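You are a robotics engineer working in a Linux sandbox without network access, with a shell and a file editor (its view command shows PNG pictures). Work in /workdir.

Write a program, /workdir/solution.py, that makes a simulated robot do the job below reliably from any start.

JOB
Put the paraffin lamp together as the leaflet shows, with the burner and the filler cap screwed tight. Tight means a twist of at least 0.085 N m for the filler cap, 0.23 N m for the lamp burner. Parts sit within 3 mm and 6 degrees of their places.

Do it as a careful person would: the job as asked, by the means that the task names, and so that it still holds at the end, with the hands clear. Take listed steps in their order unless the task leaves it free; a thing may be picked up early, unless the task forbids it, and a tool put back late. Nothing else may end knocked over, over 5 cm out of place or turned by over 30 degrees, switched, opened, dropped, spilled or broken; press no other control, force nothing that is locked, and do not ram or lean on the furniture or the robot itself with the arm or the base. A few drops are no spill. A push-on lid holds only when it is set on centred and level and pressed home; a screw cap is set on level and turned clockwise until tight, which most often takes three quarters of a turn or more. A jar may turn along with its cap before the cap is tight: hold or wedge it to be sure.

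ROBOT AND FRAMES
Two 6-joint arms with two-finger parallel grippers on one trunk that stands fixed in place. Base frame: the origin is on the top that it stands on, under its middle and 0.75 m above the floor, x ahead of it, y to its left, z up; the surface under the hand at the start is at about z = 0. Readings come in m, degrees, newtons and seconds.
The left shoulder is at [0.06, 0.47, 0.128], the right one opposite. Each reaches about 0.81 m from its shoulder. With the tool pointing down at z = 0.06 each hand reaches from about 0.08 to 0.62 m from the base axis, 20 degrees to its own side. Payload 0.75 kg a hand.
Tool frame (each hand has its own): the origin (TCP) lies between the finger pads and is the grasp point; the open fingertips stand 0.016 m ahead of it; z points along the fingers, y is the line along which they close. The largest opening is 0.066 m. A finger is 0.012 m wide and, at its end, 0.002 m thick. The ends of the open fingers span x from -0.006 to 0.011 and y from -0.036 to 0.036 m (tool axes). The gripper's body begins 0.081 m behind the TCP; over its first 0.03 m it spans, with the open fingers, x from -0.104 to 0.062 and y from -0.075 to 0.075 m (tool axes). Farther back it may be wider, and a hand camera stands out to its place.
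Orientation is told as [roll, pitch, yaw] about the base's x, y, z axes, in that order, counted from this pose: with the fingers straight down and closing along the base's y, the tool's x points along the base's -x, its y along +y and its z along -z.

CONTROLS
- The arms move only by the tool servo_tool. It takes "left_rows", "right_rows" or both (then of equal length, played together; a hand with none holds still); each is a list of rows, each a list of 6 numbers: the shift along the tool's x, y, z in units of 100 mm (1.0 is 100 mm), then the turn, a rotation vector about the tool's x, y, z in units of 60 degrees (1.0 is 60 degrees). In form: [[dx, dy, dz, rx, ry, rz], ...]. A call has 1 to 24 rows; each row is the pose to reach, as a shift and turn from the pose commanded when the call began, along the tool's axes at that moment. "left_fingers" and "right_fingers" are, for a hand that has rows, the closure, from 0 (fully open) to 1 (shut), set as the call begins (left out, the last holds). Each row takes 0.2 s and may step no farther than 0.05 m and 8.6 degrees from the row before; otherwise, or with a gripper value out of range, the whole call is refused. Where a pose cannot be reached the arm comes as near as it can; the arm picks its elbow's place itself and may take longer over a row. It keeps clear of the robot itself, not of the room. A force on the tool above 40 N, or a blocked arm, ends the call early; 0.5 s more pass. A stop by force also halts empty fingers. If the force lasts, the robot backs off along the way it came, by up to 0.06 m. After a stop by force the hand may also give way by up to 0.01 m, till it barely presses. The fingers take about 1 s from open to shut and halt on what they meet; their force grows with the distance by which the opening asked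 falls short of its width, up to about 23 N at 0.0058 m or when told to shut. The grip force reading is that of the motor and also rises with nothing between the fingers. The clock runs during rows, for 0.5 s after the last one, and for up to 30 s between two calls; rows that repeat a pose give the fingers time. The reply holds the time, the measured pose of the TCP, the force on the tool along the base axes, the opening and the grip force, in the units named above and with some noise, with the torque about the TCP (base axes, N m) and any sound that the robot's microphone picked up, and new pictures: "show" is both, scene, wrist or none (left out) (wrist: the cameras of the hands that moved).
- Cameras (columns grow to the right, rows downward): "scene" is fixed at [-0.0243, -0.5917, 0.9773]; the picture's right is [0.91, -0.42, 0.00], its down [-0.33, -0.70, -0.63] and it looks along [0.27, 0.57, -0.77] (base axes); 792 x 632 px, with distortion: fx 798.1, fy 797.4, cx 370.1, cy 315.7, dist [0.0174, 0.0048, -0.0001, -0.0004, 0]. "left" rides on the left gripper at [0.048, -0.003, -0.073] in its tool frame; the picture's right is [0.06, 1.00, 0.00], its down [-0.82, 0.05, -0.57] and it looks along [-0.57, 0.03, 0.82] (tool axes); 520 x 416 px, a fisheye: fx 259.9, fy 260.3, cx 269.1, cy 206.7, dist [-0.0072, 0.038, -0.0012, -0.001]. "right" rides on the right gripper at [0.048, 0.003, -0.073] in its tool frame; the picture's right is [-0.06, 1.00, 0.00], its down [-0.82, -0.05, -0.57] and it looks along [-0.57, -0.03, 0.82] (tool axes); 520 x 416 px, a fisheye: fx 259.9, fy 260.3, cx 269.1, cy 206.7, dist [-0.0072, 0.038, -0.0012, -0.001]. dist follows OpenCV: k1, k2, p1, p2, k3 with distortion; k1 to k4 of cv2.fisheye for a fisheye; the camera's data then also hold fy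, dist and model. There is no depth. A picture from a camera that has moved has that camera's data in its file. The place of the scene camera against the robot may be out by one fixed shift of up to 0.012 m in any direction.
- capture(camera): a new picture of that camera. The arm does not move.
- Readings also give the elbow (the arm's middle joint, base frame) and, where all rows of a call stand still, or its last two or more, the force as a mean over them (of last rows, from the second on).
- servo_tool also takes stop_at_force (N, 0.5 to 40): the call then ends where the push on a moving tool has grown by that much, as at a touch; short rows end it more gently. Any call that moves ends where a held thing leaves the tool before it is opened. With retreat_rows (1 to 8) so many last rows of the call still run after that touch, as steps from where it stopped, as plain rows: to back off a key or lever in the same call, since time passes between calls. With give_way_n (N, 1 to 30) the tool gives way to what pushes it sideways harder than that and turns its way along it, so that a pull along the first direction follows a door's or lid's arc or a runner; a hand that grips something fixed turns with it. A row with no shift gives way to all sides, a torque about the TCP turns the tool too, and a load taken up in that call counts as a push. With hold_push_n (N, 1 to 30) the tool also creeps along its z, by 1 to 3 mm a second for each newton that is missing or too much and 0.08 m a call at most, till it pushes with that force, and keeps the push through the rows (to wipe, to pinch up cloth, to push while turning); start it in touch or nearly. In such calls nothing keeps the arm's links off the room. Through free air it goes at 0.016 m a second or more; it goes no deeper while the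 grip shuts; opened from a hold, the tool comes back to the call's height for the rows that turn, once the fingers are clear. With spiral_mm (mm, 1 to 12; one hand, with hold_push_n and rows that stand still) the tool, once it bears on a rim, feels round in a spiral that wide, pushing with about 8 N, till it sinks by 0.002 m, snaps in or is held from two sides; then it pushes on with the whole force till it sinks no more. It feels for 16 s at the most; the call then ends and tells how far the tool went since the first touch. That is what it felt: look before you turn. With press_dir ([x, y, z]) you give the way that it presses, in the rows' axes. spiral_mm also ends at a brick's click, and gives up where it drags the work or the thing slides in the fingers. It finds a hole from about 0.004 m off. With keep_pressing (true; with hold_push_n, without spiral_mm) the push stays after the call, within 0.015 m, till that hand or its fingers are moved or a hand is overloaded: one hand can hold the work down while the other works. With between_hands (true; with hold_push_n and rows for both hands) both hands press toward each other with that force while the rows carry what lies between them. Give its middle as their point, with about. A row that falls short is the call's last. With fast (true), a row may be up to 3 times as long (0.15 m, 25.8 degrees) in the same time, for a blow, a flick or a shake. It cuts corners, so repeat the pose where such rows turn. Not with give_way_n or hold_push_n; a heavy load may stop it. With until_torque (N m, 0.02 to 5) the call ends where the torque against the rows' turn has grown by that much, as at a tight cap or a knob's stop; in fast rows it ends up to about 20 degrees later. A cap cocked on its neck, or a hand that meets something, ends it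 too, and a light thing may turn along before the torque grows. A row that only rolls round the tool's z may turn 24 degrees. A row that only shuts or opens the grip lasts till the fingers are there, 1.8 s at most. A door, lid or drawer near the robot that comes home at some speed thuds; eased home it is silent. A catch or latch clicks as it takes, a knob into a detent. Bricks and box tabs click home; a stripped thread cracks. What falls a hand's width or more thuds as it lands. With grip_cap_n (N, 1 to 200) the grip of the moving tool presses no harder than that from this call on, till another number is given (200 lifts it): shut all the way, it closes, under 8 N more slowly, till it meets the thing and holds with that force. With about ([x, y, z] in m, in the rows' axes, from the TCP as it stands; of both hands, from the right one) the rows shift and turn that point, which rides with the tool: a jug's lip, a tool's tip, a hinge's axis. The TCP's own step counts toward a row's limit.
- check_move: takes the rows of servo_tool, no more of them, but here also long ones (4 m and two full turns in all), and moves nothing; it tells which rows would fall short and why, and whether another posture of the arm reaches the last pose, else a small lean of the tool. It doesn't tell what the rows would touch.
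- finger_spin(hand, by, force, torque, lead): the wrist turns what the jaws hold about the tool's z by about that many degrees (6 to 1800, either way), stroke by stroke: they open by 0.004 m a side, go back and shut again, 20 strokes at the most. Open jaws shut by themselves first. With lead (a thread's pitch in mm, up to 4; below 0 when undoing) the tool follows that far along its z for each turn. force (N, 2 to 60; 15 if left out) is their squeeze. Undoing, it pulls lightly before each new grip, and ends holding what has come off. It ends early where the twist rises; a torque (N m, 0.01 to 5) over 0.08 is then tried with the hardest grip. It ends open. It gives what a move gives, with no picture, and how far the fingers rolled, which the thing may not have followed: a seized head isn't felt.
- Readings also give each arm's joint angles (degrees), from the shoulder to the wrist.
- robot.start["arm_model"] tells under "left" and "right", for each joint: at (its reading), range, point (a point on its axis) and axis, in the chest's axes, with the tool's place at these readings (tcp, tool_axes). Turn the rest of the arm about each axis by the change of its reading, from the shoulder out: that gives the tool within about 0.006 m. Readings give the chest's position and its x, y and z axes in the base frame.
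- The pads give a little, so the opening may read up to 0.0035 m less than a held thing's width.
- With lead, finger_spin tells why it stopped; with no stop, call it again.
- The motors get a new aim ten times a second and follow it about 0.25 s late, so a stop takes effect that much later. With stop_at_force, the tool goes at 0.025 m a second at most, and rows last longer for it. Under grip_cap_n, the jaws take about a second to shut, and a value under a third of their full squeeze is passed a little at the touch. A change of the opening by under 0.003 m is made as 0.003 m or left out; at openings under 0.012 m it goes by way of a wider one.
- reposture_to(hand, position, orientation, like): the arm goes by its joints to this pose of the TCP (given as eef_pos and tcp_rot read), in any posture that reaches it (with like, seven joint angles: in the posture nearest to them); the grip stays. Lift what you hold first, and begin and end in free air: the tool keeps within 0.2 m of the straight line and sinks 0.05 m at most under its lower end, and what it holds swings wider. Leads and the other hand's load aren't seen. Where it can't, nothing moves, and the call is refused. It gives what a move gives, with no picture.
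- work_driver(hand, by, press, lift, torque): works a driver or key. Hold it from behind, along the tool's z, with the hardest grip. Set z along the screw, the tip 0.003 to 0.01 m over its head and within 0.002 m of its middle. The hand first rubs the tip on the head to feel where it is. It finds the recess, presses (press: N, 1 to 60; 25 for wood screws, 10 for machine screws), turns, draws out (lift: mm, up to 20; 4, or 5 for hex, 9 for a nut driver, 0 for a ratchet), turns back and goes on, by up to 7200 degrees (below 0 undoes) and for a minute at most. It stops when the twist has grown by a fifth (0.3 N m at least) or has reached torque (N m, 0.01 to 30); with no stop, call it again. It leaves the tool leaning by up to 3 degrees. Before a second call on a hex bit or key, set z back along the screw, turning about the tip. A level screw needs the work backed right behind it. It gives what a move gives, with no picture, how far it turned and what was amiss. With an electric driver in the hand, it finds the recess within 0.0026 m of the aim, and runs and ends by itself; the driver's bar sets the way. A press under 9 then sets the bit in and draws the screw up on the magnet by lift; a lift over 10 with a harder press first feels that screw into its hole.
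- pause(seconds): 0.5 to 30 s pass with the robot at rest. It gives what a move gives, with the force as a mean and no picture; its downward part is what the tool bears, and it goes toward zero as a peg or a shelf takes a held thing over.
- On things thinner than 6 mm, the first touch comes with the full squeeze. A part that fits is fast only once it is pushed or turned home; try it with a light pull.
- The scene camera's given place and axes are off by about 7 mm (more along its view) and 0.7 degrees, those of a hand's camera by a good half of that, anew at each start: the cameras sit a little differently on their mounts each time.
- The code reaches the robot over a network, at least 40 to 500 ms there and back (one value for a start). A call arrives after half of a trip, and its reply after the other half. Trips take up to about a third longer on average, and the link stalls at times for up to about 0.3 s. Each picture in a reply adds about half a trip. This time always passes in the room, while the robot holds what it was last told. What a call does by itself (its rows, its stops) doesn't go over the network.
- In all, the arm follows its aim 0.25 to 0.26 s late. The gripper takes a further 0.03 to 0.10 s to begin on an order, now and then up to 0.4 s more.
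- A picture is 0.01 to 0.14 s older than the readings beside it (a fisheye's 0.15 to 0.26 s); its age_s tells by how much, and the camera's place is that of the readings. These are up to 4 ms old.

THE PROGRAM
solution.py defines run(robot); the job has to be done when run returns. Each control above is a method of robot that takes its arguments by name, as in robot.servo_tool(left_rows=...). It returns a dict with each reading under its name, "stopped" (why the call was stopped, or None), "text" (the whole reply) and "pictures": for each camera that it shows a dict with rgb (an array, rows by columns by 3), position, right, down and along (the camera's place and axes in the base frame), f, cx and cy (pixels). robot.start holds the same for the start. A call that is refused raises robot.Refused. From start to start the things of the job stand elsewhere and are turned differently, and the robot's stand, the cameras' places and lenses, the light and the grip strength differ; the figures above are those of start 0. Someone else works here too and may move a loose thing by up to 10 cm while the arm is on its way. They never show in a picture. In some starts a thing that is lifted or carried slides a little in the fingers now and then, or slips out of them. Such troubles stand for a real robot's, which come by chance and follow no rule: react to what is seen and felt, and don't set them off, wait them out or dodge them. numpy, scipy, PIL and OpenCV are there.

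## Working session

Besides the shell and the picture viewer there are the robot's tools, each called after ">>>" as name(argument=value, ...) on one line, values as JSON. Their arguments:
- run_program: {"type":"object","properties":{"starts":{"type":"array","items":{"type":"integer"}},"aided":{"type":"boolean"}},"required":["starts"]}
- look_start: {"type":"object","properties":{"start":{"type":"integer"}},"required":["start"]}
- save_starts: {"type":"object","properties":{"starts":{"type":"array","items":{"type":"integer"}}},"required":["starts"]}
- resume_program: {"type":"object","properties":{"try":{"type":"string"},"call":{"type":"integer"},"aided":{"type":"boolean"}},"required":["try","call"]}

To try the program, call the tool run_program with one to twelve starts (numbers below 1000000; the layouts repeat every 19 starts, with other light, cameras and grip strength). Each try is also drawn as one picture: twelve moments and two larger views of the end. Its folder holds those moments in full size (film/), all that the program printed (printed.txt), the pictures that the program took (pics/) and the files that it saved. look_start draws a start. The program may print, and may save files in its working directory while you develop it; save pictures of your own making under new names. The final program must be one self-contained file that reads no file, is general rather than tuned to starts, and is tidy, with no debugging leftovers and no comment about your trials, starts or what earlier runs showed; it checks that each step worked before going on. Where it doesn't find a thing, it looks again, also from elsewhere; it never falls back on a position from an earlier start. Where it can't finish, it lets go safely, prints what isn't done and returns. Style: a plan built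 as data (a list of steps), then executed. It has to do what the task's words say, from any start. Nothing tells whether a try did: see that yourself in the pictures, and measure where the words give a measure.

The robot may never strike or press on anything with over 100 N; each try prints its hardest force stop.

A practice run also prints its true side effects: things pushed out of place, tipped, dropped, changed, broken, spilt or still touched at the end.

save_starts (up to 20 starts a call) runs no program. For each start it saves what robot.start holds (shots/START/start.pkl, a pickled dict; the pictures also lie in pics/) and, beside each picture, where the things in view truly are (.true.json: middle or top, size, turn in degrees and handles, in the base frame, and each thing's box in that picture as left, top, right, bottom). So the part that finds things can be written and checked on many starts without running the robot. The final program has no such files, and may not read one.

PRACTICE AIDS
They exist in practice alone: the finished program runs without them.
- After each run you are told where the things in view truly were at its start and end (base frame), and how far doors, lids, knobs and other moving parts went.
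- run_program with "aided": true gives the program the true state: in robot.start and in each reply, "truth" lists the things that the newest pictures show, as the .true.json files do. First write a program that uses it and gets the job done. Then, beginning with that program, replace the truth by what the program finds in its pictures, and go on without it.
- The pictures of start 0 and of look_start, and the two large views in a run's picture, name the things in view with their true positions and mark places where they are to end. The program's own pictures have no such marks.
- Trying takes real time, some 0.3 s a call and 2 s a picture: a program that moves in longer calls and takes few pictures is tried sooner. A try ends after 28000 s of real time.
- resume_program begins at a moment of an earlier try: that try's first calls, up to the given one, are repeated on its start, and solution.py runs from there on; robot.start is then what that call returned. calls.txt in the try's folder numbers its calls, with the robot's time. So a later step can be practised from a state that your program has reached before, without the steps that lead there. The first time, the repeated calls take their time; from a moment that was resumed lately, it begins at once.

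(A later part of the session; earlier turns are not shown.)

```bash
cd /workdir && ls && wc -l src/* && cat mk.sh && cat dev/world.py
```

```text
dev
mk.sh
old
pics
runs
shots
show_truth.py
solution.py
src
start0
tmp
  119 src/10_geom.py
  105 src/20_kin.py
  161 src/30_shapes.py
   33 src/35_robot_shapes.py
   28 src/37_part_shapes.py
  237 src/40_view.py
  101 src/45_belief.py
  258 src/50_find.py
   53 src/55_parts.py
  136 src/60_arm.py
  207 src/70_room.py
  172 src/80_planner.py
  308 src/90_skills.py
 1918 total
#!/bin/sh
# ./mk.sh [dbg]  builds solution.py from src/ (with dev/dbg.py appended if asked)
cd /workdir; cat src/*.py > solution.py; for x in "$@"; do cat dev/$x.py >> solution.py; done; python3 -c "import solution"
from nl import *
TRUE = {'filler cap': 'filler cap', 'wick': 'round wick', 'burner': 'lamp burner', 'flame spreader': 'flame spreader', 'shade ring': 'shade ring', 'chimney': 'lamp chimney', 'shade': 'opal lamp shade'}
PARTS=make_parts()
def truth(n):
    T={}
    for f in glob.glob(f'/workdir/shots/{n}/pics/*.true.json'):
        d=json.load(open(f)); T.update({t['name']:t for t in (d['things'] if isinstance(d,dict) else d)})
    if len(T)<10: T.update({t['name']:t for t in survey_log(n)[0].get('truth') or []})
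    return T
def world(n,flip=0):
    class R: start=start(n)
    F=Fitter(R()); room=F.room; T=truth(n); y=T['lamp board']['centre'][1]
    room.board.state=Pose([.32,y,0]); room.lamp.state=Pose([.29,y,.012],rz(-90*DEG)); t=T['paraffin lamp leaflet']
    room.leaflet.state=Pose(t['centre'][:2]+[0],rz((t['yaw']+90)*DEG))
    X=grid(Clutter.CORNER,Clutter.CELL,Clutter.SHAPE[:2]+(1,))[:,:,0]
    room.clutter=Clutter(7*((np.abs(X[...,0]-.34)<.12)&(np.abs(X[...,1]-y+.514)<.08)))
    for name,p in room.parts.items():
        p.__dict__['grips']=PARTS[name].grips; t=T[TRUE[name]]; c=np.array(t['centre']); tilt=t['tilt']
        if 45<tilt<135: Rm=rz((t['yaw']+90+180*flip)*DEG)@ry(p.tilts[1]*DEG)
        elif 8<tilt<45: Rm=ry(tilt*DEG*np.sign(c[0]-.32))
        else: Rm=rz(t['yaw']*DEG)@ry(np.pi*(tilt>135))
        p.state=set_down(p,Rm,c*[1,1,0],room.board)
    for a in room.arms: a.q=a.solve(Pose(PARK.place*a.mirror,DOWN))
    return F
def plan(F,step,verbose=True):
    room=F.room; part=room.parts[step.part]; out=[]; t0=time.process_time(); F.tried=[]
    for k in range(4):
        P=Planner(room,part); seat=Site(P,F.seat(step,step.rest),(step.stops[0]-step.rest)*MM); st=Site(P,part.pose)
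        try: c=P.first_carry(st,seat)
        except Trouble: out.append('FAIL'); break
        beta=np.arctan2(c.grip.tool.z[0],-c.grip.tool.z[2])/DEG
        out.append('%s%.0f:%.1f'%(c.arm.side[0],beta,P.carry(st,c.site)[0]))
        if c.site is seat: break
        part.state=c.site.pose; out[-1]+='>(%.0f %.0f %s)'%(*c.site.pose.p[:2]*100,'up' if c.site.pose.z[2]>.9 else 'ly')
    return '%s %s%s'%(step.part.split()[-1][:4],' '.join(out),' %.0fs'%(time.process_time()-t0) if time.process_time()-t0>6 else '')
def done(F,step):
    part=F.room.parts[step.part]; part.state=Pose(np.array(step.seat)*MM); part.parent=F.lamp; F.join(part)
if __name__=='__main__':
    for n in map(int,sys.argv[1:]):
        F=world(n); L=[]
        for step in PLAN:
            if isinstance(step,PutOn):
                part=F.room.parts[step.part]; p=part.state; L.append(plan(F,step))
                if abs(p.z[2])<.7: part.state=set_down(part,rz(np.pi)@p.R,p(part.middle)*[1,1,0],F.room.board); L.append('(flip '+plan(F,step)+')')
                done(F,step)
        print(n,' | '.join(L),flush=True)
```

```bash
cd /workdir && cat src/70_room.py
```

```text
# ---------------------------------------------------------------- keeping clear

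@cache
def body_points():
    return np.vstack([solid.surface(16 * MM) for solid in PALM]), LINKS[0].surface(25 * MM)


def travel(a, b):
    """About how far the hand moves between two postures."""
    return np.abs(b - a) @ [0.45, 0.45, 0.4, 0.15, 0.2, 0.08]


class Space:
    """What one arm must keep clear of."""

    def __init__(self, arm, solids, clutter, floor=0.0):
        self.arm, self.solids, self.clutter, self.floor = arm, solids, clutter, floor
        self.middles = np.array([pose(solid.middle) for solid, pose in solids])
        self.reaches = np.square([solid.size + 45 * MM for solid, _ in solids])

    def clearance(self, q, opening, load=np.zeros((0, 3))):
        """The room left between the arm with its load (points on the tool) and the solids, and the clutter."""
        chain, (palm, forearm), near = self.arm.true_chain(q), body_points(), np.vstack([fingers_at(opening), load])
        lower, *own = link_solids(*chain)[len(PALM):]
        X = np.vstack([chain[0](near), chain[0](palm), lower[1](forearm)])
        spare = np.repeat([0, 8 * MM, 12 * MM], [len(near), len(palm), len(forearm)])
        close = np.square(X).sum(1) - 2 * self.middles @ X.T < (self.reaches - np.square(self.middles).sum(1))[:, None]
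        room = min((X[:, 2] - spare).min() - self.floor, gaps(X[:-len(forearm):2], own).min() - 22 * MM, 33 * MM)
        for (solid, pose), some in zip(self.solids, close):
            if some.any():
                room = min(room, (solid.distance(pose.local(X[some])) - spare[some]).min())
        low = X[X[:, 2] < 0.12]
        return np.array([room, self.clutter.distance(low).min() if self.clutter and len(low) else 1])

    def route(self, goal, opening, load):
        """Joint readings that lead to the goal with room to spare, from two trees that grow toward each other."""
        ends, random = np.array([self.arm.q, goal]), np.random.default_rng(0)
        tight = np.array([self.clearance(q, opening, load) for q in ends]) - 1.5 * MM

        def advance(a, b):
            for q in np.linspace(a, b, int(travel(a, b) / 0.02) + 2)[1:]:
                need = np.minimum((tight + 0.08 * travel(ends, q)[:, None]).min(0), [25 * MM, 10 * MM])
                if np.any(self.clearance(q, opening, load) < need):
                    return a
                a = q
            return b

        def shortened(path):
            for _ in range(50 * (len(path) > 2)):
                i, j = np.sort(random.choice(len(path) - 1, 2, replace=False))
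                a, b = (path[k] + random.choice([k > i, random.uniform()]) * (path[k + 1] - path[k]) for k in (i, j))
                if advance(a, b) is b:
                    path = [*path[:i + 1], a, b, *path[j + 1:]]
            return [b for a, b in pairwise(path) if travel(a, b) > 1e-6]

        if advance(ends[0], goal) is goal:
            return [goal]
        trees = [[end] for end in ends[:, None]]
        for count in range(2500):
            grown, other = trees[count % 2], trees[1 - count % 2]
            around = grown[random.integers(len(grown))][-1]
            aim = np.clip(random.normal(around, random.uniform(5, 45) * DEG), LOW, HIGH)
            for tree in (grown, other):
                path = tree[travel(np.array([path[-1] for path in tree]), aim).argmin()]
                aim = advance(path[-1], aim)
                if travel(path[-1], aim) == 0:
                    break
                tree.append(np.vstack([path, aim]))
            if travel(grown[-1][-1], other[-1][-1]) == 0:
                return shortened([*trees[0][-1], *trees[1][-1][-2::-1]])
        raise Trouble(f"no free way for the {self.arm.side} arm")


# ---------------------------------------------------------------- the room

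Station = namedtuple("Station", "place heading lean")
PARK = Station((0.26, 0.5, 0.31), 0, 0)
SURVEYS = [[PARK, Station((0.13, 0.21, 0.28), 0, -13), Station((0.3, 0.21, 0.29), 0, -4),
            Station((0.42, 0.2, 0.3), 0, 6)],
           [Station((0.33, 0.36, 0.3), -100, 5), Station((0.17, 0.12, 0.31), -35, 10),
            Station((0.4, 0.25, 0.3), -40, 15), Station((0.22, 0.2, 0.28), 70, 0)]]


class Room:
    """The robot, and what it believes about the things around it."""

    def __init__(self, robot):
        self.robot, self.belief, self.clutter = robot, Belief(), None
        self.arms = [Arm(robot, side, self.hear) for side in ("left", "right")]
        self.scene = Body("camera", [], camera_pose(robot.start["pictures"]["scene"]))
        self.belief.reset(self.scene, spread(7, 0.7))
        for arm in self.arms:
            self.belief.reset(arm, np.diag(arm.SPREAD ** 2))
            self.belief.reset(arm.camera, spread([4, 3, 4.5], 0.35))
        self.board, self.leaflet, self.lamp = Body("board", BOARD), Part("leaflet", LEAFLET, (0,)), Part("font", FONT, (0,))
        self.holder = Body("holder", HOLDER, Pose(), self.board)
        self.parts = make_parts()
        self.first_view = self.view(picture=robot.start["pictures"]["scene"])

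    def hear(self, reply):
        for arm in self.arms:
            before = arm.q
            arm.take(reply)
            self.belief.fade(arm, np.exp(-norm(arm.q - before) / (60 * DEG)))

    def other(self, arm):
        return self.arms[arm is self.arms[0]]

    def things(self, *but):
        bodies = [self.board, self.holder, self.leaflet, self.lamp, *self.parts.values()] if self.board.state else []
        return [body for body in bodies if body.state and (body.parent or body).state is not None and body not in but]

    def space(self, arm, but=(), beside=None):
        """What is in this arm's way, with the other arm in each of some postures (or as it stands)."""
        other = self.other(arm)
        solids = placed(self.things(arm.held, *but)) + [(solid, Pose()) for solid in POST]
        solids += other.solids()[-2:]
        for q in [other.q] if beside is None else beside:
            solids += other.solids(q)[:-2]
        return Space(arm, solids, self.clutter, 0.0 if self.clutter else 0.2)

    def go(self, arm, goal, width=None):
        """Move an arm to these joint readings, around whatever is in its way."""
        if goal is None:
            raise Trouble(f"out of the {arm.side} arm's reach")
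        if np.abs(goal - arm.q).max() > 2 * DEG:
            load = arm.held.state(arm.held.points[::3]) if arm.held else np.zeros((0, 3))
            arm.follow(self.space(arm).route(goal, max(arm.opening, width or 0), load), width=width)
        elif width:
            arm.open(width)

    def visit(self, arm, station):
        axes = tool_axes(station.heading * arm.mirror[1] * DEG, station.lean * DEG)
        q = arm.solve(Pose(station.place * arm.mirror, axes))
        if q is not None and station is not PARK and self.space(arm).clearance(q, WIDEST)[0] < 20 * MM:
            raise Trouble("no room to look from there")
        self.go(arm, q, None if arm.held or arm.opening > WIDEST - 3 * MM else WIDEST)

    def view(self, arm=None, picture=None):
        """A new picture from an arm's camera, or else the scene's."""
        name = arm.side if arm else "scene"
        view = View(picture or self.robot.capture(camera=name)["pictures"][name], arm.camera if arm else self.scene)
        if arm and arm.opening > WIDEST - 3 * MM and not self.clutter:
            self.belief.fit([view], arm.fingers(), least=0.55)
        solids = [(solid, Pose()) for solid in POST]
        for each in self.arms:
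            solids += each.solids()[:len(FINGERS)] + each.solids()[len(FINGERS) + len(PALM) * (each is arm):]
        view.screen(solids)
        return view

    def fit(self, views, body, least=0.3):
        return self.belief.fit(views, body, self.things(), least)

    def survey(self, stations):
        """Pictures from the scene camera and from both hands, each camera placed by the board's edges."""
        views = [self.view()]
        if not self.board.state:
            self.board.state = find_board(views + [self.first_view])
            self.belief.reset(self.board, spread([20, 20, 0.2], [0.02, 0.02, 2]))
            views.append(self.first_view)
        self.fit(views, self.board)
        for arm in self.arms:
            for station in stations:
                try:
                    self.visit(arm, station)
                except Trouble:
                    continue
                views.append(self.view(arm))
                self.fit(views[-1:], self.board)
                views[-1].freeze()
            self.visit(arm, PARK)
        for view in views:
            view.freeze()
            belief = Belief()
            belief.reset(view.camera, spread(3, 0.2))
            belief.fit([view], self.board, self.things())
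        return views

    def locate(self):
        """Find the font, the leaflet and all loose parts, from further places if one is missing."""
        for arm in sorted(self.arms, key=lambda arm: -arm.pose.p[2]):
            self.visit(arm, PARK)
        views, loose = [], [self.lamp, *(part for part in self.parts.values() if not part.parent)]
        for stations in SURVEYS:
            views += self.survey(stations)
            evidence = Evidence(views, self.board, [self.holder])
            for group in ([self.leaflet], loose[:1], loose[1:]):
                evidence.assign(group)
            if all(body.state for body in loose):
                break
        self.clutter = evidence.clutter()
        for body in loose:
            if body.state:
                self.belief.reset(body, resting(body, self.board, 3))

    def check(self, view):
        """Make sure that no thing has left the place where this picture should show it."""
        maps = tint_maps(view, self.board)
        for body in self.things(self.board, self.holder, self.leaflet) if maps else ():
            match = colours(view, maps, body, self.things())
            if not body.parent and len(match) > 15 and match.mean() < -0.6:
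                trial, belief = body.at(body.pose), Belief()
                belief.reset(trial, resting(trial, self.board, 4))
                if (belief.fit([view], trial, self.things(body), 0) or 1) < 0.35:
                    raise Trouble(f"the {body.name} has moved")
```

```bash
cd /workdir && cat src/80_planner.py
```

```text
# ---------------------------------------------------------------- choosing how to carry a part

Carry = namedtuple("Carry", "arm grip taking leaving site")
NO_WAY = np.inf, None
LOOK_BACK, LIFT = 90 * MM, 40 * MM


def strain(q):
    """How awkward a posture is; infinite beyond the joints' limits."""
    room = np.minimum(q - LOW, HIGH - q)
    if room.min() < 0:
        return np.inf
    return np.square(np.maximum(1 - room / (15 * DEG), 0)).sum() + 0.15 * abs(q[3]) + 0.05 * abs(q[5])


def cheapest(options, refine):
    """The cheapest (cost, result) that `refine` makes of some options, each led by a bound on its cost."""
    best = NO_WAY
    for option in sorted(options, key=lambda option: option[0]):
        if option[0] >= best[0]:
            break
        best = min(best, refine(*option), key=lambda result: result[0])
    return best


class Site:
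    """A pose at which a part is taken or left, after or before a straight lift."""

    def __init__(self, planner, pose, lift=LIFT):
        part, self.spaces, self.tried = planner.part, planner.spaces, planner.tried
        self.pose, self.lift = pose, lift
        self.spokes = [(solid, part.pose) for solid in part.solids if not isinstance(solid, Lathe)]
        self.turns = [Pose(R=rz(np.arctan2(pose.R[2, 1], pose.R[2, 0]) + turn * DEG)) for turn in range(0, 360, 15)]
        self.options, self.hold = cache(self.options), cache(self.hold)

    def ways(self, tool):
        return [tool, tool.shifted(EZ * self.lift), backed(tool, LOOK_BACK), backed(tool, 45 * MM), backed(tool, 15 * MM)]

    def options(self, arm, grip):
        """The tool's poses with this grip that the arm seems to reach, each with a bound on its cost."""
        options = []
        for turn in self.turns:
            tool = self.pose * turn * grip.tool
            cost, worst = 0.5 * (angle(tool.z, -EZ) / (45 * DEG)) ** 2, 0
            cost += sum(norm(tool.p - old.p) < 20 * MM and np.abs(tool.R - old.R).max() < 0.4 for old in self.tried)
            for pose in self.ways(tool)[:3]:
                q = arm.solve_read(pose.shifted(-arm.state[6:9])) if tool.z[2] < 0.1 and worst < np.inf else None
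                worst = np.inf if q is None else max(worst, strain(q - arm.state[:6]))
            if worst < np.inf:
                options.append((cost + worst, tool))
        return options

    def bound(self, arm, grip):
        return min((cost for cost, _ in self.options(arm, grip)), default=np.inf)

    def hold(self, arm, grip):
        """The cheapest of those poses that is clear of everything."""
        opening = grip.width + PLAY

        def refine(cost, tool):
            if gaps(tool(fingers_at(opening)), self.spokes).min() < 4 * MM:
                return NO_WAY
            rooms = []
            for pose in self.ways(tool):
                q = arm.solve(pose)
                if q is None:
                    return NO_WAY
                rooms.append(self.spaces[arm].clearance(q, opening))
                if rooms[-1][0] < (4 if rooms[1:] else 2) * MM:
                    return NO_WAY
            room, clutter = np.min(rooms[1:], 0)
            cramped = max(1 - rooms[0][0] / (7 * MM), 0) + max(1 - room / (14 * MM), 0)
            return cost + 2 * cramped + 60 * max(5 * MM - clutter, 0), tool

        return cheapest(self.options(arm, grip), refine)


class Planner:
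    """Finds the hand and the grip that bring a part to its seat, if need be by way of rests on the table.

    It prefers other poses of the tool than those already tried.
    """

    DETOUR = 2.5

    def __init__(self, room, part, tried=()):
        self.room, self.part, self.tried = room, part, tried
        self.spaces = {arm: room.space(arm, but=[part], beside=[]) for arm in room.arms}
        self.carry = cache(self.carry)

    def carry(self, start, end):
        def refine(_, arm, grip):
            cost, taking = start.hold(arm, grip)
            more, leaving = end.hold(arm, grip) if taking else NO_WAY
            return cost + more + grip.cost, Carry(arm, grip, taking, leaving, end)

        options = [(start.bound(arm, grip), arm, grip) for arm, grip in product(self.room.arms, self.part.grips)]
        return cheapest([(cost + end.bound(arm, grip) + grip.cost, arm, grip)
                         for cost, arm, grip in options if cost < np.inf], refine)

    def spots(self, radius):
        """Roomy places on level ground, well apart from each other."""
        room, X = self.room, grid((0.12, -0.3, 0.03), 0.02, (20, 36, 1)).reshape(-1, 3)
        solids = placed(room.things(room.board, self.part)) + [(solid, Pose()) for solid in POST]
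        solids += [pair for arm in room.arms for pair in arm.solids()[-2:]]
        free = np.min([gaps(X + EZ * up, solids) for up in (0, 0.05)] + [room.clutter.distance(X)], 0) - radius
        inside = np.min(np.array([0.15, 0.37]) - np.abs(room.board.pose.local(X)[:, :2]), 1)
        merit = np.where((np.abs(inside) > radius + 10 * MM) & (free > 15 * MM),
                         np.minimum(free, 0.06) - 0.1 * norm(X[:, :2] - [0.28, 0.05]), -1)
        spots = []
        while merit.max() > -1 and len(spots) < 6:
            spots.append(X[merit.argmax()])
            merit[norm(X - spots[-1]) < 0.11] = -1
        return spots

    def rests(self, tilts):
        part, sites = self.part, []
        for tilt in tilts:
            spots = self.spots(norm(((part.points - part.middle) @ ry(tilt * DEG).T)[:, :2]).max())
            turns = [rz(heading * DEG) @ ry(tilt * DEG) for heading in range(0, 360, 45 if tilt % 180 else 360)]
            sites += [Site(self, set_down(part, R, spot, self.room.board)) for spot in spots for R in turns]
        return sites

    def first_carry(self, start, seat):
        best, upright, lying = self.carry(start, seat), self.rests([0]), self.rests([t for t in self.part.tilts if t % 180][:1])
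        for detours in ([(rest,) for rest in upright], [(rest,) for rest in lying], product(lying, upright)):
            for rests in detours:
                cost = self.DETOUR * sum(2 - rest.pose.z[2] for rest in rests)
                if best[0] < cost + 2.5:
                    break
                for a, b in pairwise([start, *rests, seat]):
                    cost += self.carry(a, b)[0] if cost < best[0] else np.inf
                if cost < best[0]:
                    best = cost, self.carry(start, rests[0])[1]
        if best[0] == np.inf:
            raise Trouble(f"no hand can bring the {self.part.name} to its place")
        return best[1]

    def rest_for(self, arm, grip, origin):
        """Where a part that is already held can be left: upright, or as it was found."""
        for site in self.rests([0]) + [Site(self, origin)] + self.rests(self.part.tilts[1:]):
            if site.hold(arm, grip)[1]:
                return Carry(arm, grip, None, site.hold(arm, grip)[1], site)
        raise Trouble(f"no place to leave the {self.part.name}")


def vantage(room, arm, worker, postures, target):
    """Joint readings from which an arm sees the target from the side while the worker takes these postures."""
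    space, mount = room.space(arm, beside=postures), arm.camera.state
    blinds = [pair for q in postures[:2] for pair in worker.solids(q)]
    across = unit((target - (worker.tool(postures[1]) * worker.camera.state).p) * [1, 1, 0])
    probes = target + 15 * MM * np.vstack([np.eye(3), -np.eye(3)])

    def refine(cost, tool):
        q, eye = arm.solve(tool), tool(mount.p)
        if q is None or np.any(space.clearance(q, WIDEST) < [22 * MM, 10 * MM]):
            return NO_WAY
        rays = unit(probes - eye)
        hidden = [solid.hit(pose.local(eye), rays @ pose.R) < norm(probes - eye) for solid, pose in blinds]
        return cost + 3 * np.any(hidden, 0).mean(), q

    options = []
    for heading, lean, distance in product(np.arange(0, 360, 12) * DEG, (12, 27, 42), (0.2, 0.23, 0.27, 0.32)):
        R = tool_axes(heading, lean * DEG)
        tool = Pose(target - R @ (mount.p + mount.z * distance), R)
        q = arm.solve_read(tool)
        if q is not None:
            cost = strain(q) / 2 + travel(arm.q, q) / 4 + 12 * distance - lean / 60
            options.append((cost + 1.5 * (rz(heading)[:, 0] @ across) ** 2, tool))
    return cheapest(options, refine)[1]
```

```bash
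cd /workdir && cat src/90_skills.py
```

```text
# ---------------------------------------------------------------- the plan

# Heights are in mm. `seat` is where the part's foot ends on the font, `stops` are the heights above the seat at
# which it is lined up on the way down, and `rest` is how far above the seat it stays until it is screwed.
PutOn = namedtuple("PutOn", "part seat stops rest")
# `tips` is the fingertips' height above the part's foot, `press` keeps the font from turning (N), and `twist` is
# the least at which the part is tight (N m).
Screw = namedtuple("Screw", "part seat tips press twist")

PLAN = [
    PutOn("filler cap", (52, 0, 109), (26, 15), 5),
    Screw("filler cap", (52, 0, 109), 2.5, 5, 0.085),
    PutOn("wick", (0, 0, 108), (72, 61, 50, 14), 0),
    PutOn("burner", (0, 0, 108), (72, 48, 37, 13), 4),
    Screw("burner", (0, 0, 108), 35.5, 12, 0.23),
    PutOn("flame spreader", (0, 0, 145), (35, 24, 13), 0),
    PutOn("shade ring", (0, 0, 142), (54, 20, 9), 0),
    PutOn("chimney", (0, 0, 142), (54, 20, 9), 0),
    PutOn("shade", (0, 0, 161), (130, 62, 14), 0),
]


class Gauge:
    """Follows the twist while a part is screwed on; the wrist's own friction is what it reads most of the time."""

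    def __init__(self, need):
        self.need, self.readings, self.turned, self.firm = need, [], 0.0, 0.0
        self.stride, self.tight = 20 * DEG, False

    def note(self, turn, reading):
        self.readings.append(reading)
        twist = (np.array(self.readings[-2:]) - min(np.median(self.readings), 0.08)) / self.need
        self.turned += turn
        self.firm = self.firm + turn if twist.mean() > 1.2 else self.firm / 2
        self.tight = len(twist) > 1 and twist.min() > 1.3 and twist.mean() > 1.6 or self.firm > 50 * DEG
        self.stride = (20 if twist[-1] < 0.7 else 6 if twist[-1] < 1.5 else 2) * DEG


class Fitter:
    """Carries out the steps of the plan."""

    PATIENCE = 6

    def __init__(self, robot):
        self.room = Room(robot)
        self.belief, self.lamp = self.room.belief, self.room.lamp
        self.grip, self.origin, self.tried = None, None, []

    def seat(self, step, height=0.0):
        return self.lamp.pose * Pose((step.seat + EZ * height) * MM)

    def misfit(self, step, part, height):
        """How far the part is beside and above a height over its seat (mm), and how much it leans (degrees)."""
        pose = self.seat(step, height).inv() * part.pose
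        return norm(pose.p[:2]) / MM, pose.p[2] / MM, angle(pose.z, EZ) / DEG

    def see(self, views, body, shift, turn):
        """Follow a body that may have moved a little (mm, degrees) in these pictures."""
        if body is self.lamp:
            self.belief.loosen(body, spread([shift, shift, 0.1], [0.1, 0.1, turn]))
        else:
            self.belief.loosen(body, spread(shift, turn, body.state.R @ body.middle))
        support = self.room.fit(views, body)
        if support is not None and support < 0.3:
            self.belief.loosen(body, spread([5, 5, 1] if body is self.lamp else 4, [1, 1, 5] if body is self.lamp else 6))
            support = self.room.fit(views, body)
        if not support or support < 0.3:
            raise Trouble(f"the {body.name} isn't where it should be")

    def pick(self, part, carry, lift):
        room, arm, grip = self.room, carry.arm, carry.grip
        planned = part.pose
        hold = planned.inv() * carry.taking
        room.go(arm, arm.solve(backed(carry.taking, LOOK_BACK)), grip.width + PLAY)
        for back in (25 * MM, 0):
            view = room.view(arm)
            room.fit([view], room.board)
            room.check(view)
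            self.see([view], part, 1, 0.5)
            if norm(part.pose.p - planned.p) > 15 * MM:
                raise Trouble(f"the {part.name} has moved")
            goal = backed(aligned(planned, part.pose) * hold, back)
            arm.glide(goal)
        arm.settle(goal, MM)
        arm.shut(part.squeeze)
        if not -5 * MM < arm.opening - grip.width < 3 * MM:
            raise Trouble(f"the fingers missed the {part.name}")
        seen, self.origin = arm.pose.inv() * part.pose, part.pose
        part.state, part.parent, arm.held, self.grip = aligned(seen, grip.tool.inv()), arm, part, grip
        self.belief.reset(part, spread(1.5, 2, PADS - part.state.p))
        arm.glide(arm.pose.shifted(EZ * lift), learn=False)
        self.see([room.view(arm)], part, 0.5, 1)

    def steer(self, arm, pose, settle=True):
        """Bring the held part onto this pose."""
        goal = aligned(arm.held.pose, pose) * arm.held.state.inv()
        arm.glide(goal, 0.3 if norm(goal.p - arm.pose.p) > 25 * MM else 0.12, learn=False)
        if settle:
            arm.settle(goal)

    def release(self, arm, onto=None):
        part = arm.held
        arm.relax()
        arm.open(self.grip.width + PLAY)
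        part.state, part.parent, arm.held = (onto.pose.inv() if onto else Pose()) * part.pose, onto, None
        self.belief.reset(part, spread(1.2, 1.5, part.state.R @ part.middle))
        arm.glide(backed(arm.pose, 15 * MM), 0.15, learn=False)
        arm.glide(backed(arm.pose, 45 * MM), 0.5)

    def leave(self, carry):
        """Set the held part down on the table."""
        room, arm, part = self.room, carry.arm, carry.arm.held
        room.go(arm, arm.solve(carry.leaving.shifted(EZ * LIFT)))
        for height in (8 * MM, -1.5 * MM):
            view = room.view(arm)
            room.fit([view], room.board)
            with suppress(Trouble):
                self.see([view], part, 0.5, 1)
            self.steer(arm, carry.site.pose.shifted(EZ * height), height > 0)
        self.release(arm)
        self.see([room.view(arm)], part, 2, 2)
        self.belief.reset(part, resting(part, room.board, 3))

    def watch(self, arm, postures, target):
        """Have the other hand look on from the side, or else the scene camera; returns the eyes to use."""
        room, other = self.room, self.room.other(arm)
        q = vantage(room, other, arm, postures + [arm.q], target)
        if q is None:
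            room.visit(other, PARK)
            return [arm, None]
        room.go(other, q, WIDEST)
        return [arm, other]

    def look(self, eyes, part, shift=0.5):
        views = [self.room.view(eye) for eye in eyes]
        self.see(views, self.lamp, shift, shift)
        self.see(views, part, shift, 1.5 * shift)

    def lower(self, step, arm, eyes, aside):
        """Lead the held part down onto its seat; tells whether it went in."""
        part = arm.held
        for height in step.stops:
            self.steer(arm, self.seat(step, height).shifted(aside), False)
            for _ in range(3):
                self.look(eyes, part)
                beside, above, lean = self.misfit(step, part, height)
                if above > 5 and height < step.stops[0]:
                    return False
                self.steer(arm, self.seat(step, height).shifted(aside))
                if beside < 2 and lean < 2.5:
                    break
        self.steer(arm, self.seat(step, step.rest - 2.5).shifted(aside), False)
        self.look(eyes, part)
        return self.sits(step, part, step.rest)

    def sits(self, step, part, height):
        beside, above, lean = self.misfit(step, part, height)
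        return beside < 2.8 and above < 3 and lean < max(4.5, 0.11 / part.solids[0].size)

    def put_on(self, step):
        room, part = self.room, self.room.parts[step.part]
        for _ in range(4):
            for arm in room.arms:
                room.visit(arm, PARK)
            if not (part.state and self.lamp.state):
                raise Trouble(f"the {part.name} or the font is not in sight")
            view = room.view()
            room.fit([view], room.board)
            room.check(view)
            planner = Planner(room, part, self.tried)
            lift = max(LIFT, self.seat(step, step.stops[0]).p[2] - part.pose.p[2] if part.pose.p[2] > 0.08 else 0)
            seat = Site(planner, self.seat(step, step.rest), (step.stops[0] - step.rest) * MM)
            carry = planner.first_carry(Site(planner, part.pose, lift), seat)
            self.tried += [carry.taking, carry.leaving]
            self.pick(part, carry, lift)
            if carry.site is seat:
                return self.insert(step, part, carry)
            self.leave(carry)
        raise Trouble(f"the {part.name} doesn't come to hand")

    def insert(self, step, part, carry):
        room, arm = self.room, carry.arm
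        ways = carry.site.ways(carry.leaving)
        hover = aligned(ways[1] * part.state, self.seat(step, step.stops[0] + 5)) * part.state.inv()
        room.go(arm, arm.solve(hover if arm.solve(hover) is not None else ways[1]))
        eyes = self.watch(arm, [arm.solve(ways[i], 8 * DEG) for i in (1, 0, 2)], self.seat(step, step.stops[1]).p)
        self.look(eyes, part, 1.5)
        for aside in ([0, 0, 0], [0, 0, 0], [0.8, 0, 0], [-0.4, 0.7, 0], [-0.4, -0.7, 0]):
            if self.lower(step, arm, eyes, np.array(aside) * MM):
                break
            arm.glide(arm.pose.shifted(EZ * (self.seat(step, step.stops[0]).p - part.pose.p)), learn=False)
        else:
            raise Trouble(f"the {part.name} doesn't go in")
        self.release(arm, self.lamp)
        self.look(eyes, part)
        if not self.sits(step, part, step.rest):
            raise Trouble(f"the {part.name} doesn't sit right")
        if not step.rest:
            self.join(part)

    def join(self, part):
        """From now on the part belongs to the lamp."""
        pose = part.state
        self.lamp.solids = self.lamp.solids + [solid.moved(aligned(pose, Pose(pose.p))) for solid in part.solids]
        del self.room.parts[part.name]

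    def stroke(self, step, part, width):
        """The arm that can turn the part farthest in one go, and the tool's poses on the seat, 5 degrees apart."""
        best = None, []
        for arm in self.room.arms:
            space, holds, last = self.room.space(arm, but=[part], beside=[]), [], None
            for heading in np.arange(720, 0, -5) * DEG:
                hold = Pose(EZ * (step.tips + 15.5) * MM, rz(heading) @ DOWN)
                q = arm.solve(self.seat(step, 5) * hold)
                if q is None or space.clearance(q, width)[0] < 6 * MM or holds and travel(q, last) > 0.03:
                    holds = []
                else:
                    holds, last = holds + [hold], q
                    best = (arm, holds) if len(best[1]) < len(holds) < 52 else best
        if len(best[1]) < 9:
            raise Trouble(f"no hand can turn the {part.name}")
        return best

    def screw(self, step):
        room, part = self.room, self.room.parts[step.part]
        width = part.pinches[0, 2]
        arm, holds = self.stroke(step, part, width + 10 * MM)
        postures = [arm.solve(self.seat(step, 5) * hold) for hold in holds]
        eyes = self.watch(arm, [postures[0], postures[len(holds) // 2], *postures[::-4]], self.seat(step, 15).p)
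        room.go(arm, arm.solve(self.seat(step, 45) * holds[0]), width + 10 * MM)
        gauge = Gauge(step.twist)
        while not gauge.tight:
            self.look(eyes, part)
            if gauge.turned > 1700 * DEG:
                raise Trouble(f"the {part.name} doesn't get tight")
            goal = self.seat(step, np.clip(self.misfit(step, part, 0)[1], 0, 7)) * holds[0]
            arm.glide(goal)
            arm.settle(goal, 0.7 * MM)
            arm.shut(part.squeeze)
            if abs(arm.opening - width) > 4 * MM:
                raise Trouble(f"the fingers missed the {part.name}")
            arm.press(step.press)
            begun, end = gauge.turned, gauge.turned + 5 * DEG * (len(holds) - 1)
            while end - gauge.turned > 2 * DEG and not gauge.tight:
                turn = min(end - gauge.turned, gauge.stride)
                gauge.note(turn, arm.roll(turn))
            arm.relax()
            arm.open(width + 10 * MM)
            self.belief.loosen(part, spread([0.1, 0.1, 1], 0))
            if not gauge.tight:
                arm.roll(begun - gauge.turned)
        arm.glide(backed(arm.pose, 45 * MM), learn=False)
        self.look(eyes, part)
        if not self.sits(step, part, 0):
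            raise Trouble(f"the {part.name} is stuck before its seat")
        self.join(part)

    def let_go(self):
        """Set down what is held, and draw the hands back."""
        room = self.room
        for arm in room.arms:
            arm.sync()
            if arm.held and arm.opening > max(self.grip.width - 9.5 * MM, 0.5 * MM):
                try:
                    room.visit(room.other(arm), PARK)
                    self.leave(Planner(room, arm.held).rest_for(arm, self.grip, self.origin))
                except Trouble as trouble:
                    print(trouble)
            if arm.held:
                arm.held.state, arm.held.parent, arm.held = None, None, None
            if room.clutter and room.space(arm).clearance(arm.q, arm.opening)[0] < 10 * MM:
                arm.open(min(max(arm.opening, self.grip.width if self.grip else 0) + PLAY, WIDEST))
                arm.glide(backed(arm.pose, 50 * MM), learn=False)

    def run(self):
        """Do the steps in their order, looking afresh after any trouble; returns those left undone."""
        room, todo, troubles, lost = self.room, list(PLAN), 0, True
        for arm in room.arms:
            arm.sync()
        while todo and troubles < self.PATIENCE:
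            step = todo[0]
            try:
                if lost:
                    self.let_go()
                    room.locate()
                    lost = False
                (self.screw if isinstance(step, Screw) else self.put_on)(step)
                todo, troubles, self.tried = todo[1:], 0, []
            except (Trouble, room.robot.Refused) as trouble:
                print(f"{step.part}: {trouble}")
                troubles, lost = troubles + 1, True
        try:
            self.let_go()
            for arm in room.arms:
                room.visit(arm, PARK)
        except (Trouble, room.robot.Refused) as trouble:
            print(trouble)
        return todo


def run(robot):
    todo = Fitter(robot).run()
    for step in todo:
        print(f"Not done: {'screw tight' if isinstance(step, Screw) else 'put on'} the {step.part}")
    if not todo:
        print("The lamp is put together.")
```

```bash
cd /workdir && cat src/55_parts.py src/60_arm.py src/35_robot_shapes.py src/37_part_shapes.py
```

```text
# ---------------------------------------------------------------- the parts, and how to hold them

Grip = namedtuple("Grip", "tool width cost")
PLAY = 12 * MM


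@cache
def finger_points():
    """Points of the shut fingers, and the side to which each one opens."""
    points = [(side, solid.surface(6 * MM if solid.corners[:, 2].max() > 0 else 12 * MM)) for side, solid in FINGERS]
    return np.vstack([X for _, X in points]), np.concatenate([[side] * len(X) for side, X in points])


def fingers_at(opening):
    X, sides = finger_points()
    return X + np.outer(sides, EY * min(opening, WIDEST) / 2)


class Part(Body):
    """A loose thing, with the tilts (degrees) at which it can rest and the force (N) to hold it with.

    Its pinches, the best first, tell where the pads may lie: off its axis, above its foot, and how far apart (mm).
    """

    def __init__(self, name, solids, tilts, squeeze=0, pinches=()):
        super().__init__(name, solids)
        self.tilts, self.squeeze, self.pinches = tilts, squeeze, np.array(pinches) * MM

    @cached_property
    def grips(self):
        """The tool's poses on the part at which only the pads touch it."""
        grips, solids = [], [(solid, Pose()) for solid in self.solids if isinstance(solid, Lathe)]
        for (rank, (aside, height, width)), lean in product(enumerate(self.pinches), np.arange(-180, 180, 11.25)):
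            R = tool_axes(0, lean * DEG)
            tool = Pose([0, aside, height] - R @ PADS, R)
            shut = tool(fingers_at(width + 4 * MM))
            coming = np.vstack([backed(tool, way)(fingers_at(width + PLAY)) for way in np.arange(8) * 10 * MM])
            if gaps(shut, solids).min() > 0.8 * MM and gaps(coming, solids).min() > 1.5 * MM:
                grips.append(Grip(tool, width, 0.15 * rank + 0.25 * (lean / 45) ** 2))
        return grips


def make_parts():
    return {part.name: part for part in (
        Part("filler cap", CAP, (0, 90, 180), 21, [(0, 5.5, 24.4), (0, 8, 24.4)]),
        Part("wick", WICK, (0, 90, 180), 11, [(0, 40, 29.8), (0, 27, 29.8)]),
        Part("burner", BURNER, (0, 74, 108, 180), 22, [(0, 39.5, 57.6), (0, 42.5, 57.6), (0, 14, 50.6)]),
        Part("flame spreader", SPREADER, (0, 90, 180), 14, [(0, 26, 24)]),
        Part("shade ring", RING, (0, 180), 200, [(65.8, 14, 10), (-65.8, 14, 10)]),
        Part("chimney", CHIMNEY, (0, 96, 180), 15, [(0, 112, 39.2), (0, 88, 39.2), (0, 44, 57.6), (0, 8, 50)]),
        Part("shade", SHADE, (0, 180), 200, [(0, 70, 59.6), (0, 72.5, 59.6)]))}


# ---------------------------------------------------------------- moving an arm

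class Trouble(Exception):
    """A step did not go as planned."""


class Arm(Kinematics):
    """An arm with its readings; its moves make up for the sag and friction of the joints."""

    STIFFNESS = np.array([2.5, 4, 5.5, 1.2, 2, 0.25]) / DEG

    def __init__(self, robot, side, listener):
        self.robot, self.side, self.listener = robot, side, listener
        model = robot.start["arm_model"][side]
        signs = np.array([-1, 1, 1, -1, 1, -1.0]) if model["axis"][0][2] < 0 else np.ones(6)
        super().__init__(np.array(model["point"][1]) + np.round(robot.start["chest position"], 3), signs)
        self.take(robot.start)
        self.camera = Body("camera", [], self.reading.inv() * camera_pose(robot.start["pictures"][side]), self)
        self.mirror = np.array([1, np.sign(self.shoulder[1]), 1])
        self.aim, self.way, self.learned = self.q, np.zeros(6), np.zeros((2, 6))
        self.held = None

    def take(self, reply):
        self.reply, self.opening = reply, reply[self.side + "_opening"]
        self.reading = Pose(reply[self.side + "_eef_pos"],
                            Rotation.from_euler("xyz", reply[self.side + "_tcp_rot"], degrees=True).as_matrix() @ DOWN)
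        coarse = np.delete(reply[self.side + "_joint angles"], 2) * DEG
        fine = self.solve_read(self.reading)
        self.q = fine if fine is not None and np.abs(fine - coarse).max() < 0.4 * DEG else coarse

    def sync(self):
        """Command the pose that the arm has, so that the command is known."""
        here = self.q
        self.listener(self.robot.reposture_to(
            hand=self.side, position=list(self.reply[self.side + "_eef_pos"]),
            orientation=list(self.reply[self.side + "_tcp_rot"]), like=list(self.reply[self.side + "_joint angles"])))
        self.aim, self.way, self.learned = here, np.zeros(6), np.zeros((2, 6))

    def send(self, aims, width=None, **options):
        """Command these joint angles, one row each."""
        if width is not None:
            options[self.side + "_fingers"] = float(np.clip(1 - width / WIDEST, 0, 1))
        aims = np.vstack([np.linspace(a, b, int(norm(self.read(a).to(self.read(b))[3:]) / (8 * DEG)) + 2)[1:]
                          for a, b in pairwise([self.aim, *aims])])
        for part in np.array_split(aims, (len(aims) + 23) // 24):
            start = self.read(self.aim).inv()
            steps = [start * self.read(aim) for aim in part]
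            rows = [np.r_[step.p * 10, log(step.R) / DEG / 60].tolist() for step in steps]
            reply = self.robot.servo_tool(**{self.side + "_rows": rows}, **options)
            self.listener(reply)
            self.aim = part[-1]
            if reply["stopped"] or "out of reach" in reply["text"]:
                self.sync()
                raise Trouble(f"the {self.side} arm stopped: {reply['stopped'] or 'out of reach'}")

    def lead(self, q, way):
        """How far the command must lie beyond q for joints that move this way."""
        load = self.gravity(q)
        sag = np.array([0, 0.15 + 0.13 * load[1], 0.4, 0, 0.6 * load[4], 0]) * DEG
        drag = np.array([0.16, 0.25 + 0.1 * abs(load[1]), 0.45, 0.12, 0.22, 0.17]) * DEG
        return way * drag - sag + self.learned[0] + way * self.learned[1]

    def follow(self, path, pace=1.0, learn=True, **options):
        """Go through these joint readings; pace 1 is about 0.13 m/s."""
        stations = [self.q]
        for q in path:
            span = np.abs(q - stations[-1])
            size = max(span @ [0.6, 0.6, 0.45, 0.15, 0.2, 0] / (32 * MM), norm(span) / (5 * DEG))
            stations += list(np.linspace(stations[-1], q, int(size / pace) + 2)[1:])
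        if pace > 0.3:
            stations[-1:] = [stations[-1] + (stations[-2] - stations[-1]) * left for left in (0.4, 0.1, 0)]
        aims, last = [], self.q
        for q in stations[1:]:
            moves = np.abs(q - last) > 0.03 * DEG
            self.way, last = np.where(moves, np.sign(q - last), self.way), np.where(moves, q, last)
            aims.append(q + self.lead(q, self.way))
        self.send(aims + aims[-1:], **options)
        if learn:
            miss = np.clip(path[-1] - self.q, -0.5 * DEG, 0.5 * DEG)
            self.learned += [0.35 * miss, 0.3 * miss * self.way]

    def glide(self, goal, pace=0.3, **options):
        """Move the tool along a straight line."""
        start = self.pose
        way = start.to(goal)
        parts = np.linspace(0, 1, int(max(norm(way[:3]) / (15 * MM), norm(way[3:]) / (4 * DEG))) + 2)[1:]
        path = [self.solve(start.nudged(way * part), slack=3 * DEG) for part in parts]
        if any(q is None for q in path) or np.abs(np.diff([self.q] + path, axis=0)).max() > 30 * DEG:
            raise Trouble(f"the {self.side} arm can't go straight on")
        self.follow(path, pace, **options)

    def settle(self, goal, within=0.6 * MM):
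        """Try again till the tool is at its goal; the height counts for less."""
        for attempt in range(7):
            if norm(self.reply[self.side + "_ft_force"]) > 27:
                raise Trouble(f"something is in the {self.side} hand's way")
            miss = self.pose.to(goal)
            if norm(miss[:2]) < within and abs(miss[2]) < 1.5 * MM and norm(miss[3:]) < 0.6 * DEG:
                return
            self.glide(goal, learn=attempt < 3)

    def solids(self, q=None):
        chain = self.true_chain(self.q if q is None else q)
        return finger_solids(chain[0], self.opening) + link_solids(*chain)

    def fingers(self):
        lines = [(FINGER_LINES + EY * self.opening / 2) * [1, side, 1] for side in (-1, 1)]
        return Body("fingers", [Lines(np.vstack(lines))], Pose(), self)

    def open(self, width):
        self.send([self.aim] * 3, width)

    def shut(self, force):
        self.send([self.aim] * 7, 0, grip_cap_n=force)

    def press(self, force):
        """Bear straight down from where the tool rests."""
        tool, at, axes = self.chain(self.q)
        torque = np.cross(axes, tool.p - at) @ (-force * EZ)
        self.way = np.r_[np.clip(torque[:5] / 0.5, -1, 1), self.way[5]]
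        aim = np.r_[(self.q + self.lead(self.q, self.way) + torque / self.STIFFNESS)[:5], self.aim[5]]
        self.send([*np.linspace(self.aim, aim, 5)[1:], aim])

    def relax(self):
        """Stop pushing, and stay."""
        self.way = np.zeros(6)
        self.send(np.linspace(self.aim, self.q + self.lead(self.q, self.way), 4)[1:])

    def roll(self, turn):
        """Turn the tool about its z; returns the twist (N m) that then holds against a clockwise turn."""
        end = self.aim + np.eye(6)[5] * self.signs[5] * turn
        self.way[5] = np.sign(end[5] - self.aim[5])
        self.send([end, end])
        return self.reply[self.side + "_moment"][2]


# ---------------------------------------------------------------- the robot's shape

FINGER = [(-2, 0, 15.5), (7.4, 0, 15.5), (-2, 2.7, 15.5), (7.4, 2.7, 15.5), (-24, 6, -43), (20.5, 6, -43),
          (-24, 27, -43), (20, 27, -43)]
KNUCKLE = [(x, y, z) for x, z in ((-24, -43), (20.5, -43), (-30, -60), (30, -54), (-24, -82), (24, -82))
           for y in (6, 28)]
FINGERS = [(side, Convex("robot", np.array(piece) * [1, side, 1])) for side in (-1, 1) for piece in (FINGER, KNUCKLE)]
FINGER_LINES = np.array([[(-2.1, 0.2, 15.5), (-25, 6.4, -50.3)], [(-2.1, 0.4, 16.9), (7.3, 0.4, 17.1)],
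                         [(8.3, 2.2, 15.5), (16.7, 19.2, -25)], [(-16.9, 7.1, -55.7), (1.5, 2.1, -3.1)],
                         [(2, 2.3, -3.4), (10.2, 5.6, -42)]]) * MM
PADS = np.array([2.7, 0, 13]) * MM
WIDEST = 66.1 * MM
PALM = [box((-36, 34), (-75, 75), (-122, -81)), box((-106, -36), (-25, 25), (-140, -81)),
        box((30, 64), (-16, 16), (-108, -79)), box((-36, 36), (-36, 36), (-225, -122))]
LINKS = [box((-30, 30), (-40, 40), (-35, 300)), box((-30, 80), (-45, 45), (0, 335)),
         box((-205, 105), (-105, 105), (-128, -105)), box((-65, 65), (-65, 65), (-105, 25))]
POST = [box((-50, 50), (-50, 50), (0, 85)),
        Convex("robot", [(x + back, y, z) for x in (-20, 20) for y in (-20, 20) for back, z in ((0, 85), (-150, 600))])]


def finger_solids(tool, opening):
    return [(solid, tool * Pose([0, side * opening / 2, 0])) for side, solid in FINGERS]


def link_solids(tool, at, axes):
    """Palm, forearm, upper arm and base, from the joints' points and axes."""
    y, fore, upper = axes[1], unit(at[3] - at[2]), unit(at[2] - at[1])
    upper = exp(y * -np.arctan2(UPPER_ARM[0], UPPER_ARM[2])) @ upper
    poses = [Pose(at[2], np.c_[np.cross(y, fore), y, fore]), Pose(at[1], np.c_[np.cross(y, upper), y, upper]),
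             Pose(at[0]), Pose(at[0])]
    return [(solid, tool) for solid in PALM] + list(zip(LINKS, poses))


# ---------------------------------------------------------------- the shapes of the job's things

BOARD_TOP = 12 * MM
BOARD = [Convex("green", [(i * x, j * y, z) for i in (-1, 1) for j in (-1, 1)
                          for x, y, z in ((149.6, 369, 0), (150.2, 371, 10.2), (144, 365, 12))])]
HOLDER = [tube("wood", 6.5, 12.5, 12, 24, at=(-81, -250, 0))]
LEAFLET = [Convex("white", [(x + back, y, z) for x, z in ((-94, 5), (57, 268)) for y in (-214, 214) for back in (0, 3)]),
           box((-96, 96), (-214, 214), (0, 4), "white")]
FONT = [Lathe("blue", [(0, 43), (16.7, 43), (34.6, 46.6), (55.3, 56.3), (65.4, 66.5), (70.2, 79.2), (71.1, 97),
                       (66.4, 108), (0, 108)]),
        Lathe("dark", [(0, 0), (63, 0), (63, 4.5), (44, 13), (25.4, 22.4), (16.7, 27.5), (16.7, 43), (0, 43)]),
        tube("brass", 17.4, 20.6, 108, 116), tube("brass", 6.4, 10.8, 108, 165),
        tube("brass", 4, 7.7, 108, 120.4, at=(52, 0, 0))]
CAP = [Lathe("brass", [(0, 11.3), (8.5, 11.3), (8.5, 0), (12.4, 0), (12.4, 13.2), (11.8, 14), (0, 14)])]
WICK = [tube("white", 11.8, 14.7, 20, 53.1), tube("brass", 12.3, 15, 0, 20)]
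BURNER = [Lathe("brass", [(16.1, 13), (17.8, 9.4), (22.3, 9.4), (22.3, 0), (25.3, 0), (25.3, 31), (34, 31), (34, 34),
                          (28.9, 34), (28.9, 50.1), (26.1, 50.1), (26.1, 34.5), (16.1, 34.5)])]
SPREADER = [Lathe("brass", [(0, 0), (4.5, 0), (5.7, 2.3), (5.7, 20.3), (12, 20.3), (12, 32.2), (10.6, 35.4), (0, 35.4)])]
RING = [Lathe("brass", [(60.6, 16.3), (71, 16.3), (71, 28.4), (68.7, 28.4), (68.7, 18.5), (60.6, 18.5)]),
        tube("brass", 30, 34.4, 0, 11.3),
        *(Convex("brass", np.array([(x, y, z + up) for x, z in ((34, 6), (61, 15)) for y in (-2.5, 2.5)
                                    for up in (0, 3)]) @ rz(turn * DEG).T) for turn in (30, 150, 270))]
CHIMNEY = [Lathe("glass", [(23.3, 0), (25.1, 0), (25.7, 23), (28.7, 35.5), (29.1, 45), (28.9, 54), (24.9, 66),
                           (20.1, 80.5), (19.9, 136), (17.8, 136), (18, 80), (26.8, 54), (26.8, 35), (23.3, 23)])]
SHADE = [Lathe("white", [(63.3, 0), (65.8, 0), (66.1, 13.5), (63.7, 28.4), (56.7, 44.1), (45.8, 55.7), (36.2, 61.4),
                         (29.8, 64.1), (29.8, 80), (26.6, 80), (26.6, 61.8), (42, 54), (54.5, 42), (61, 27)])]
```

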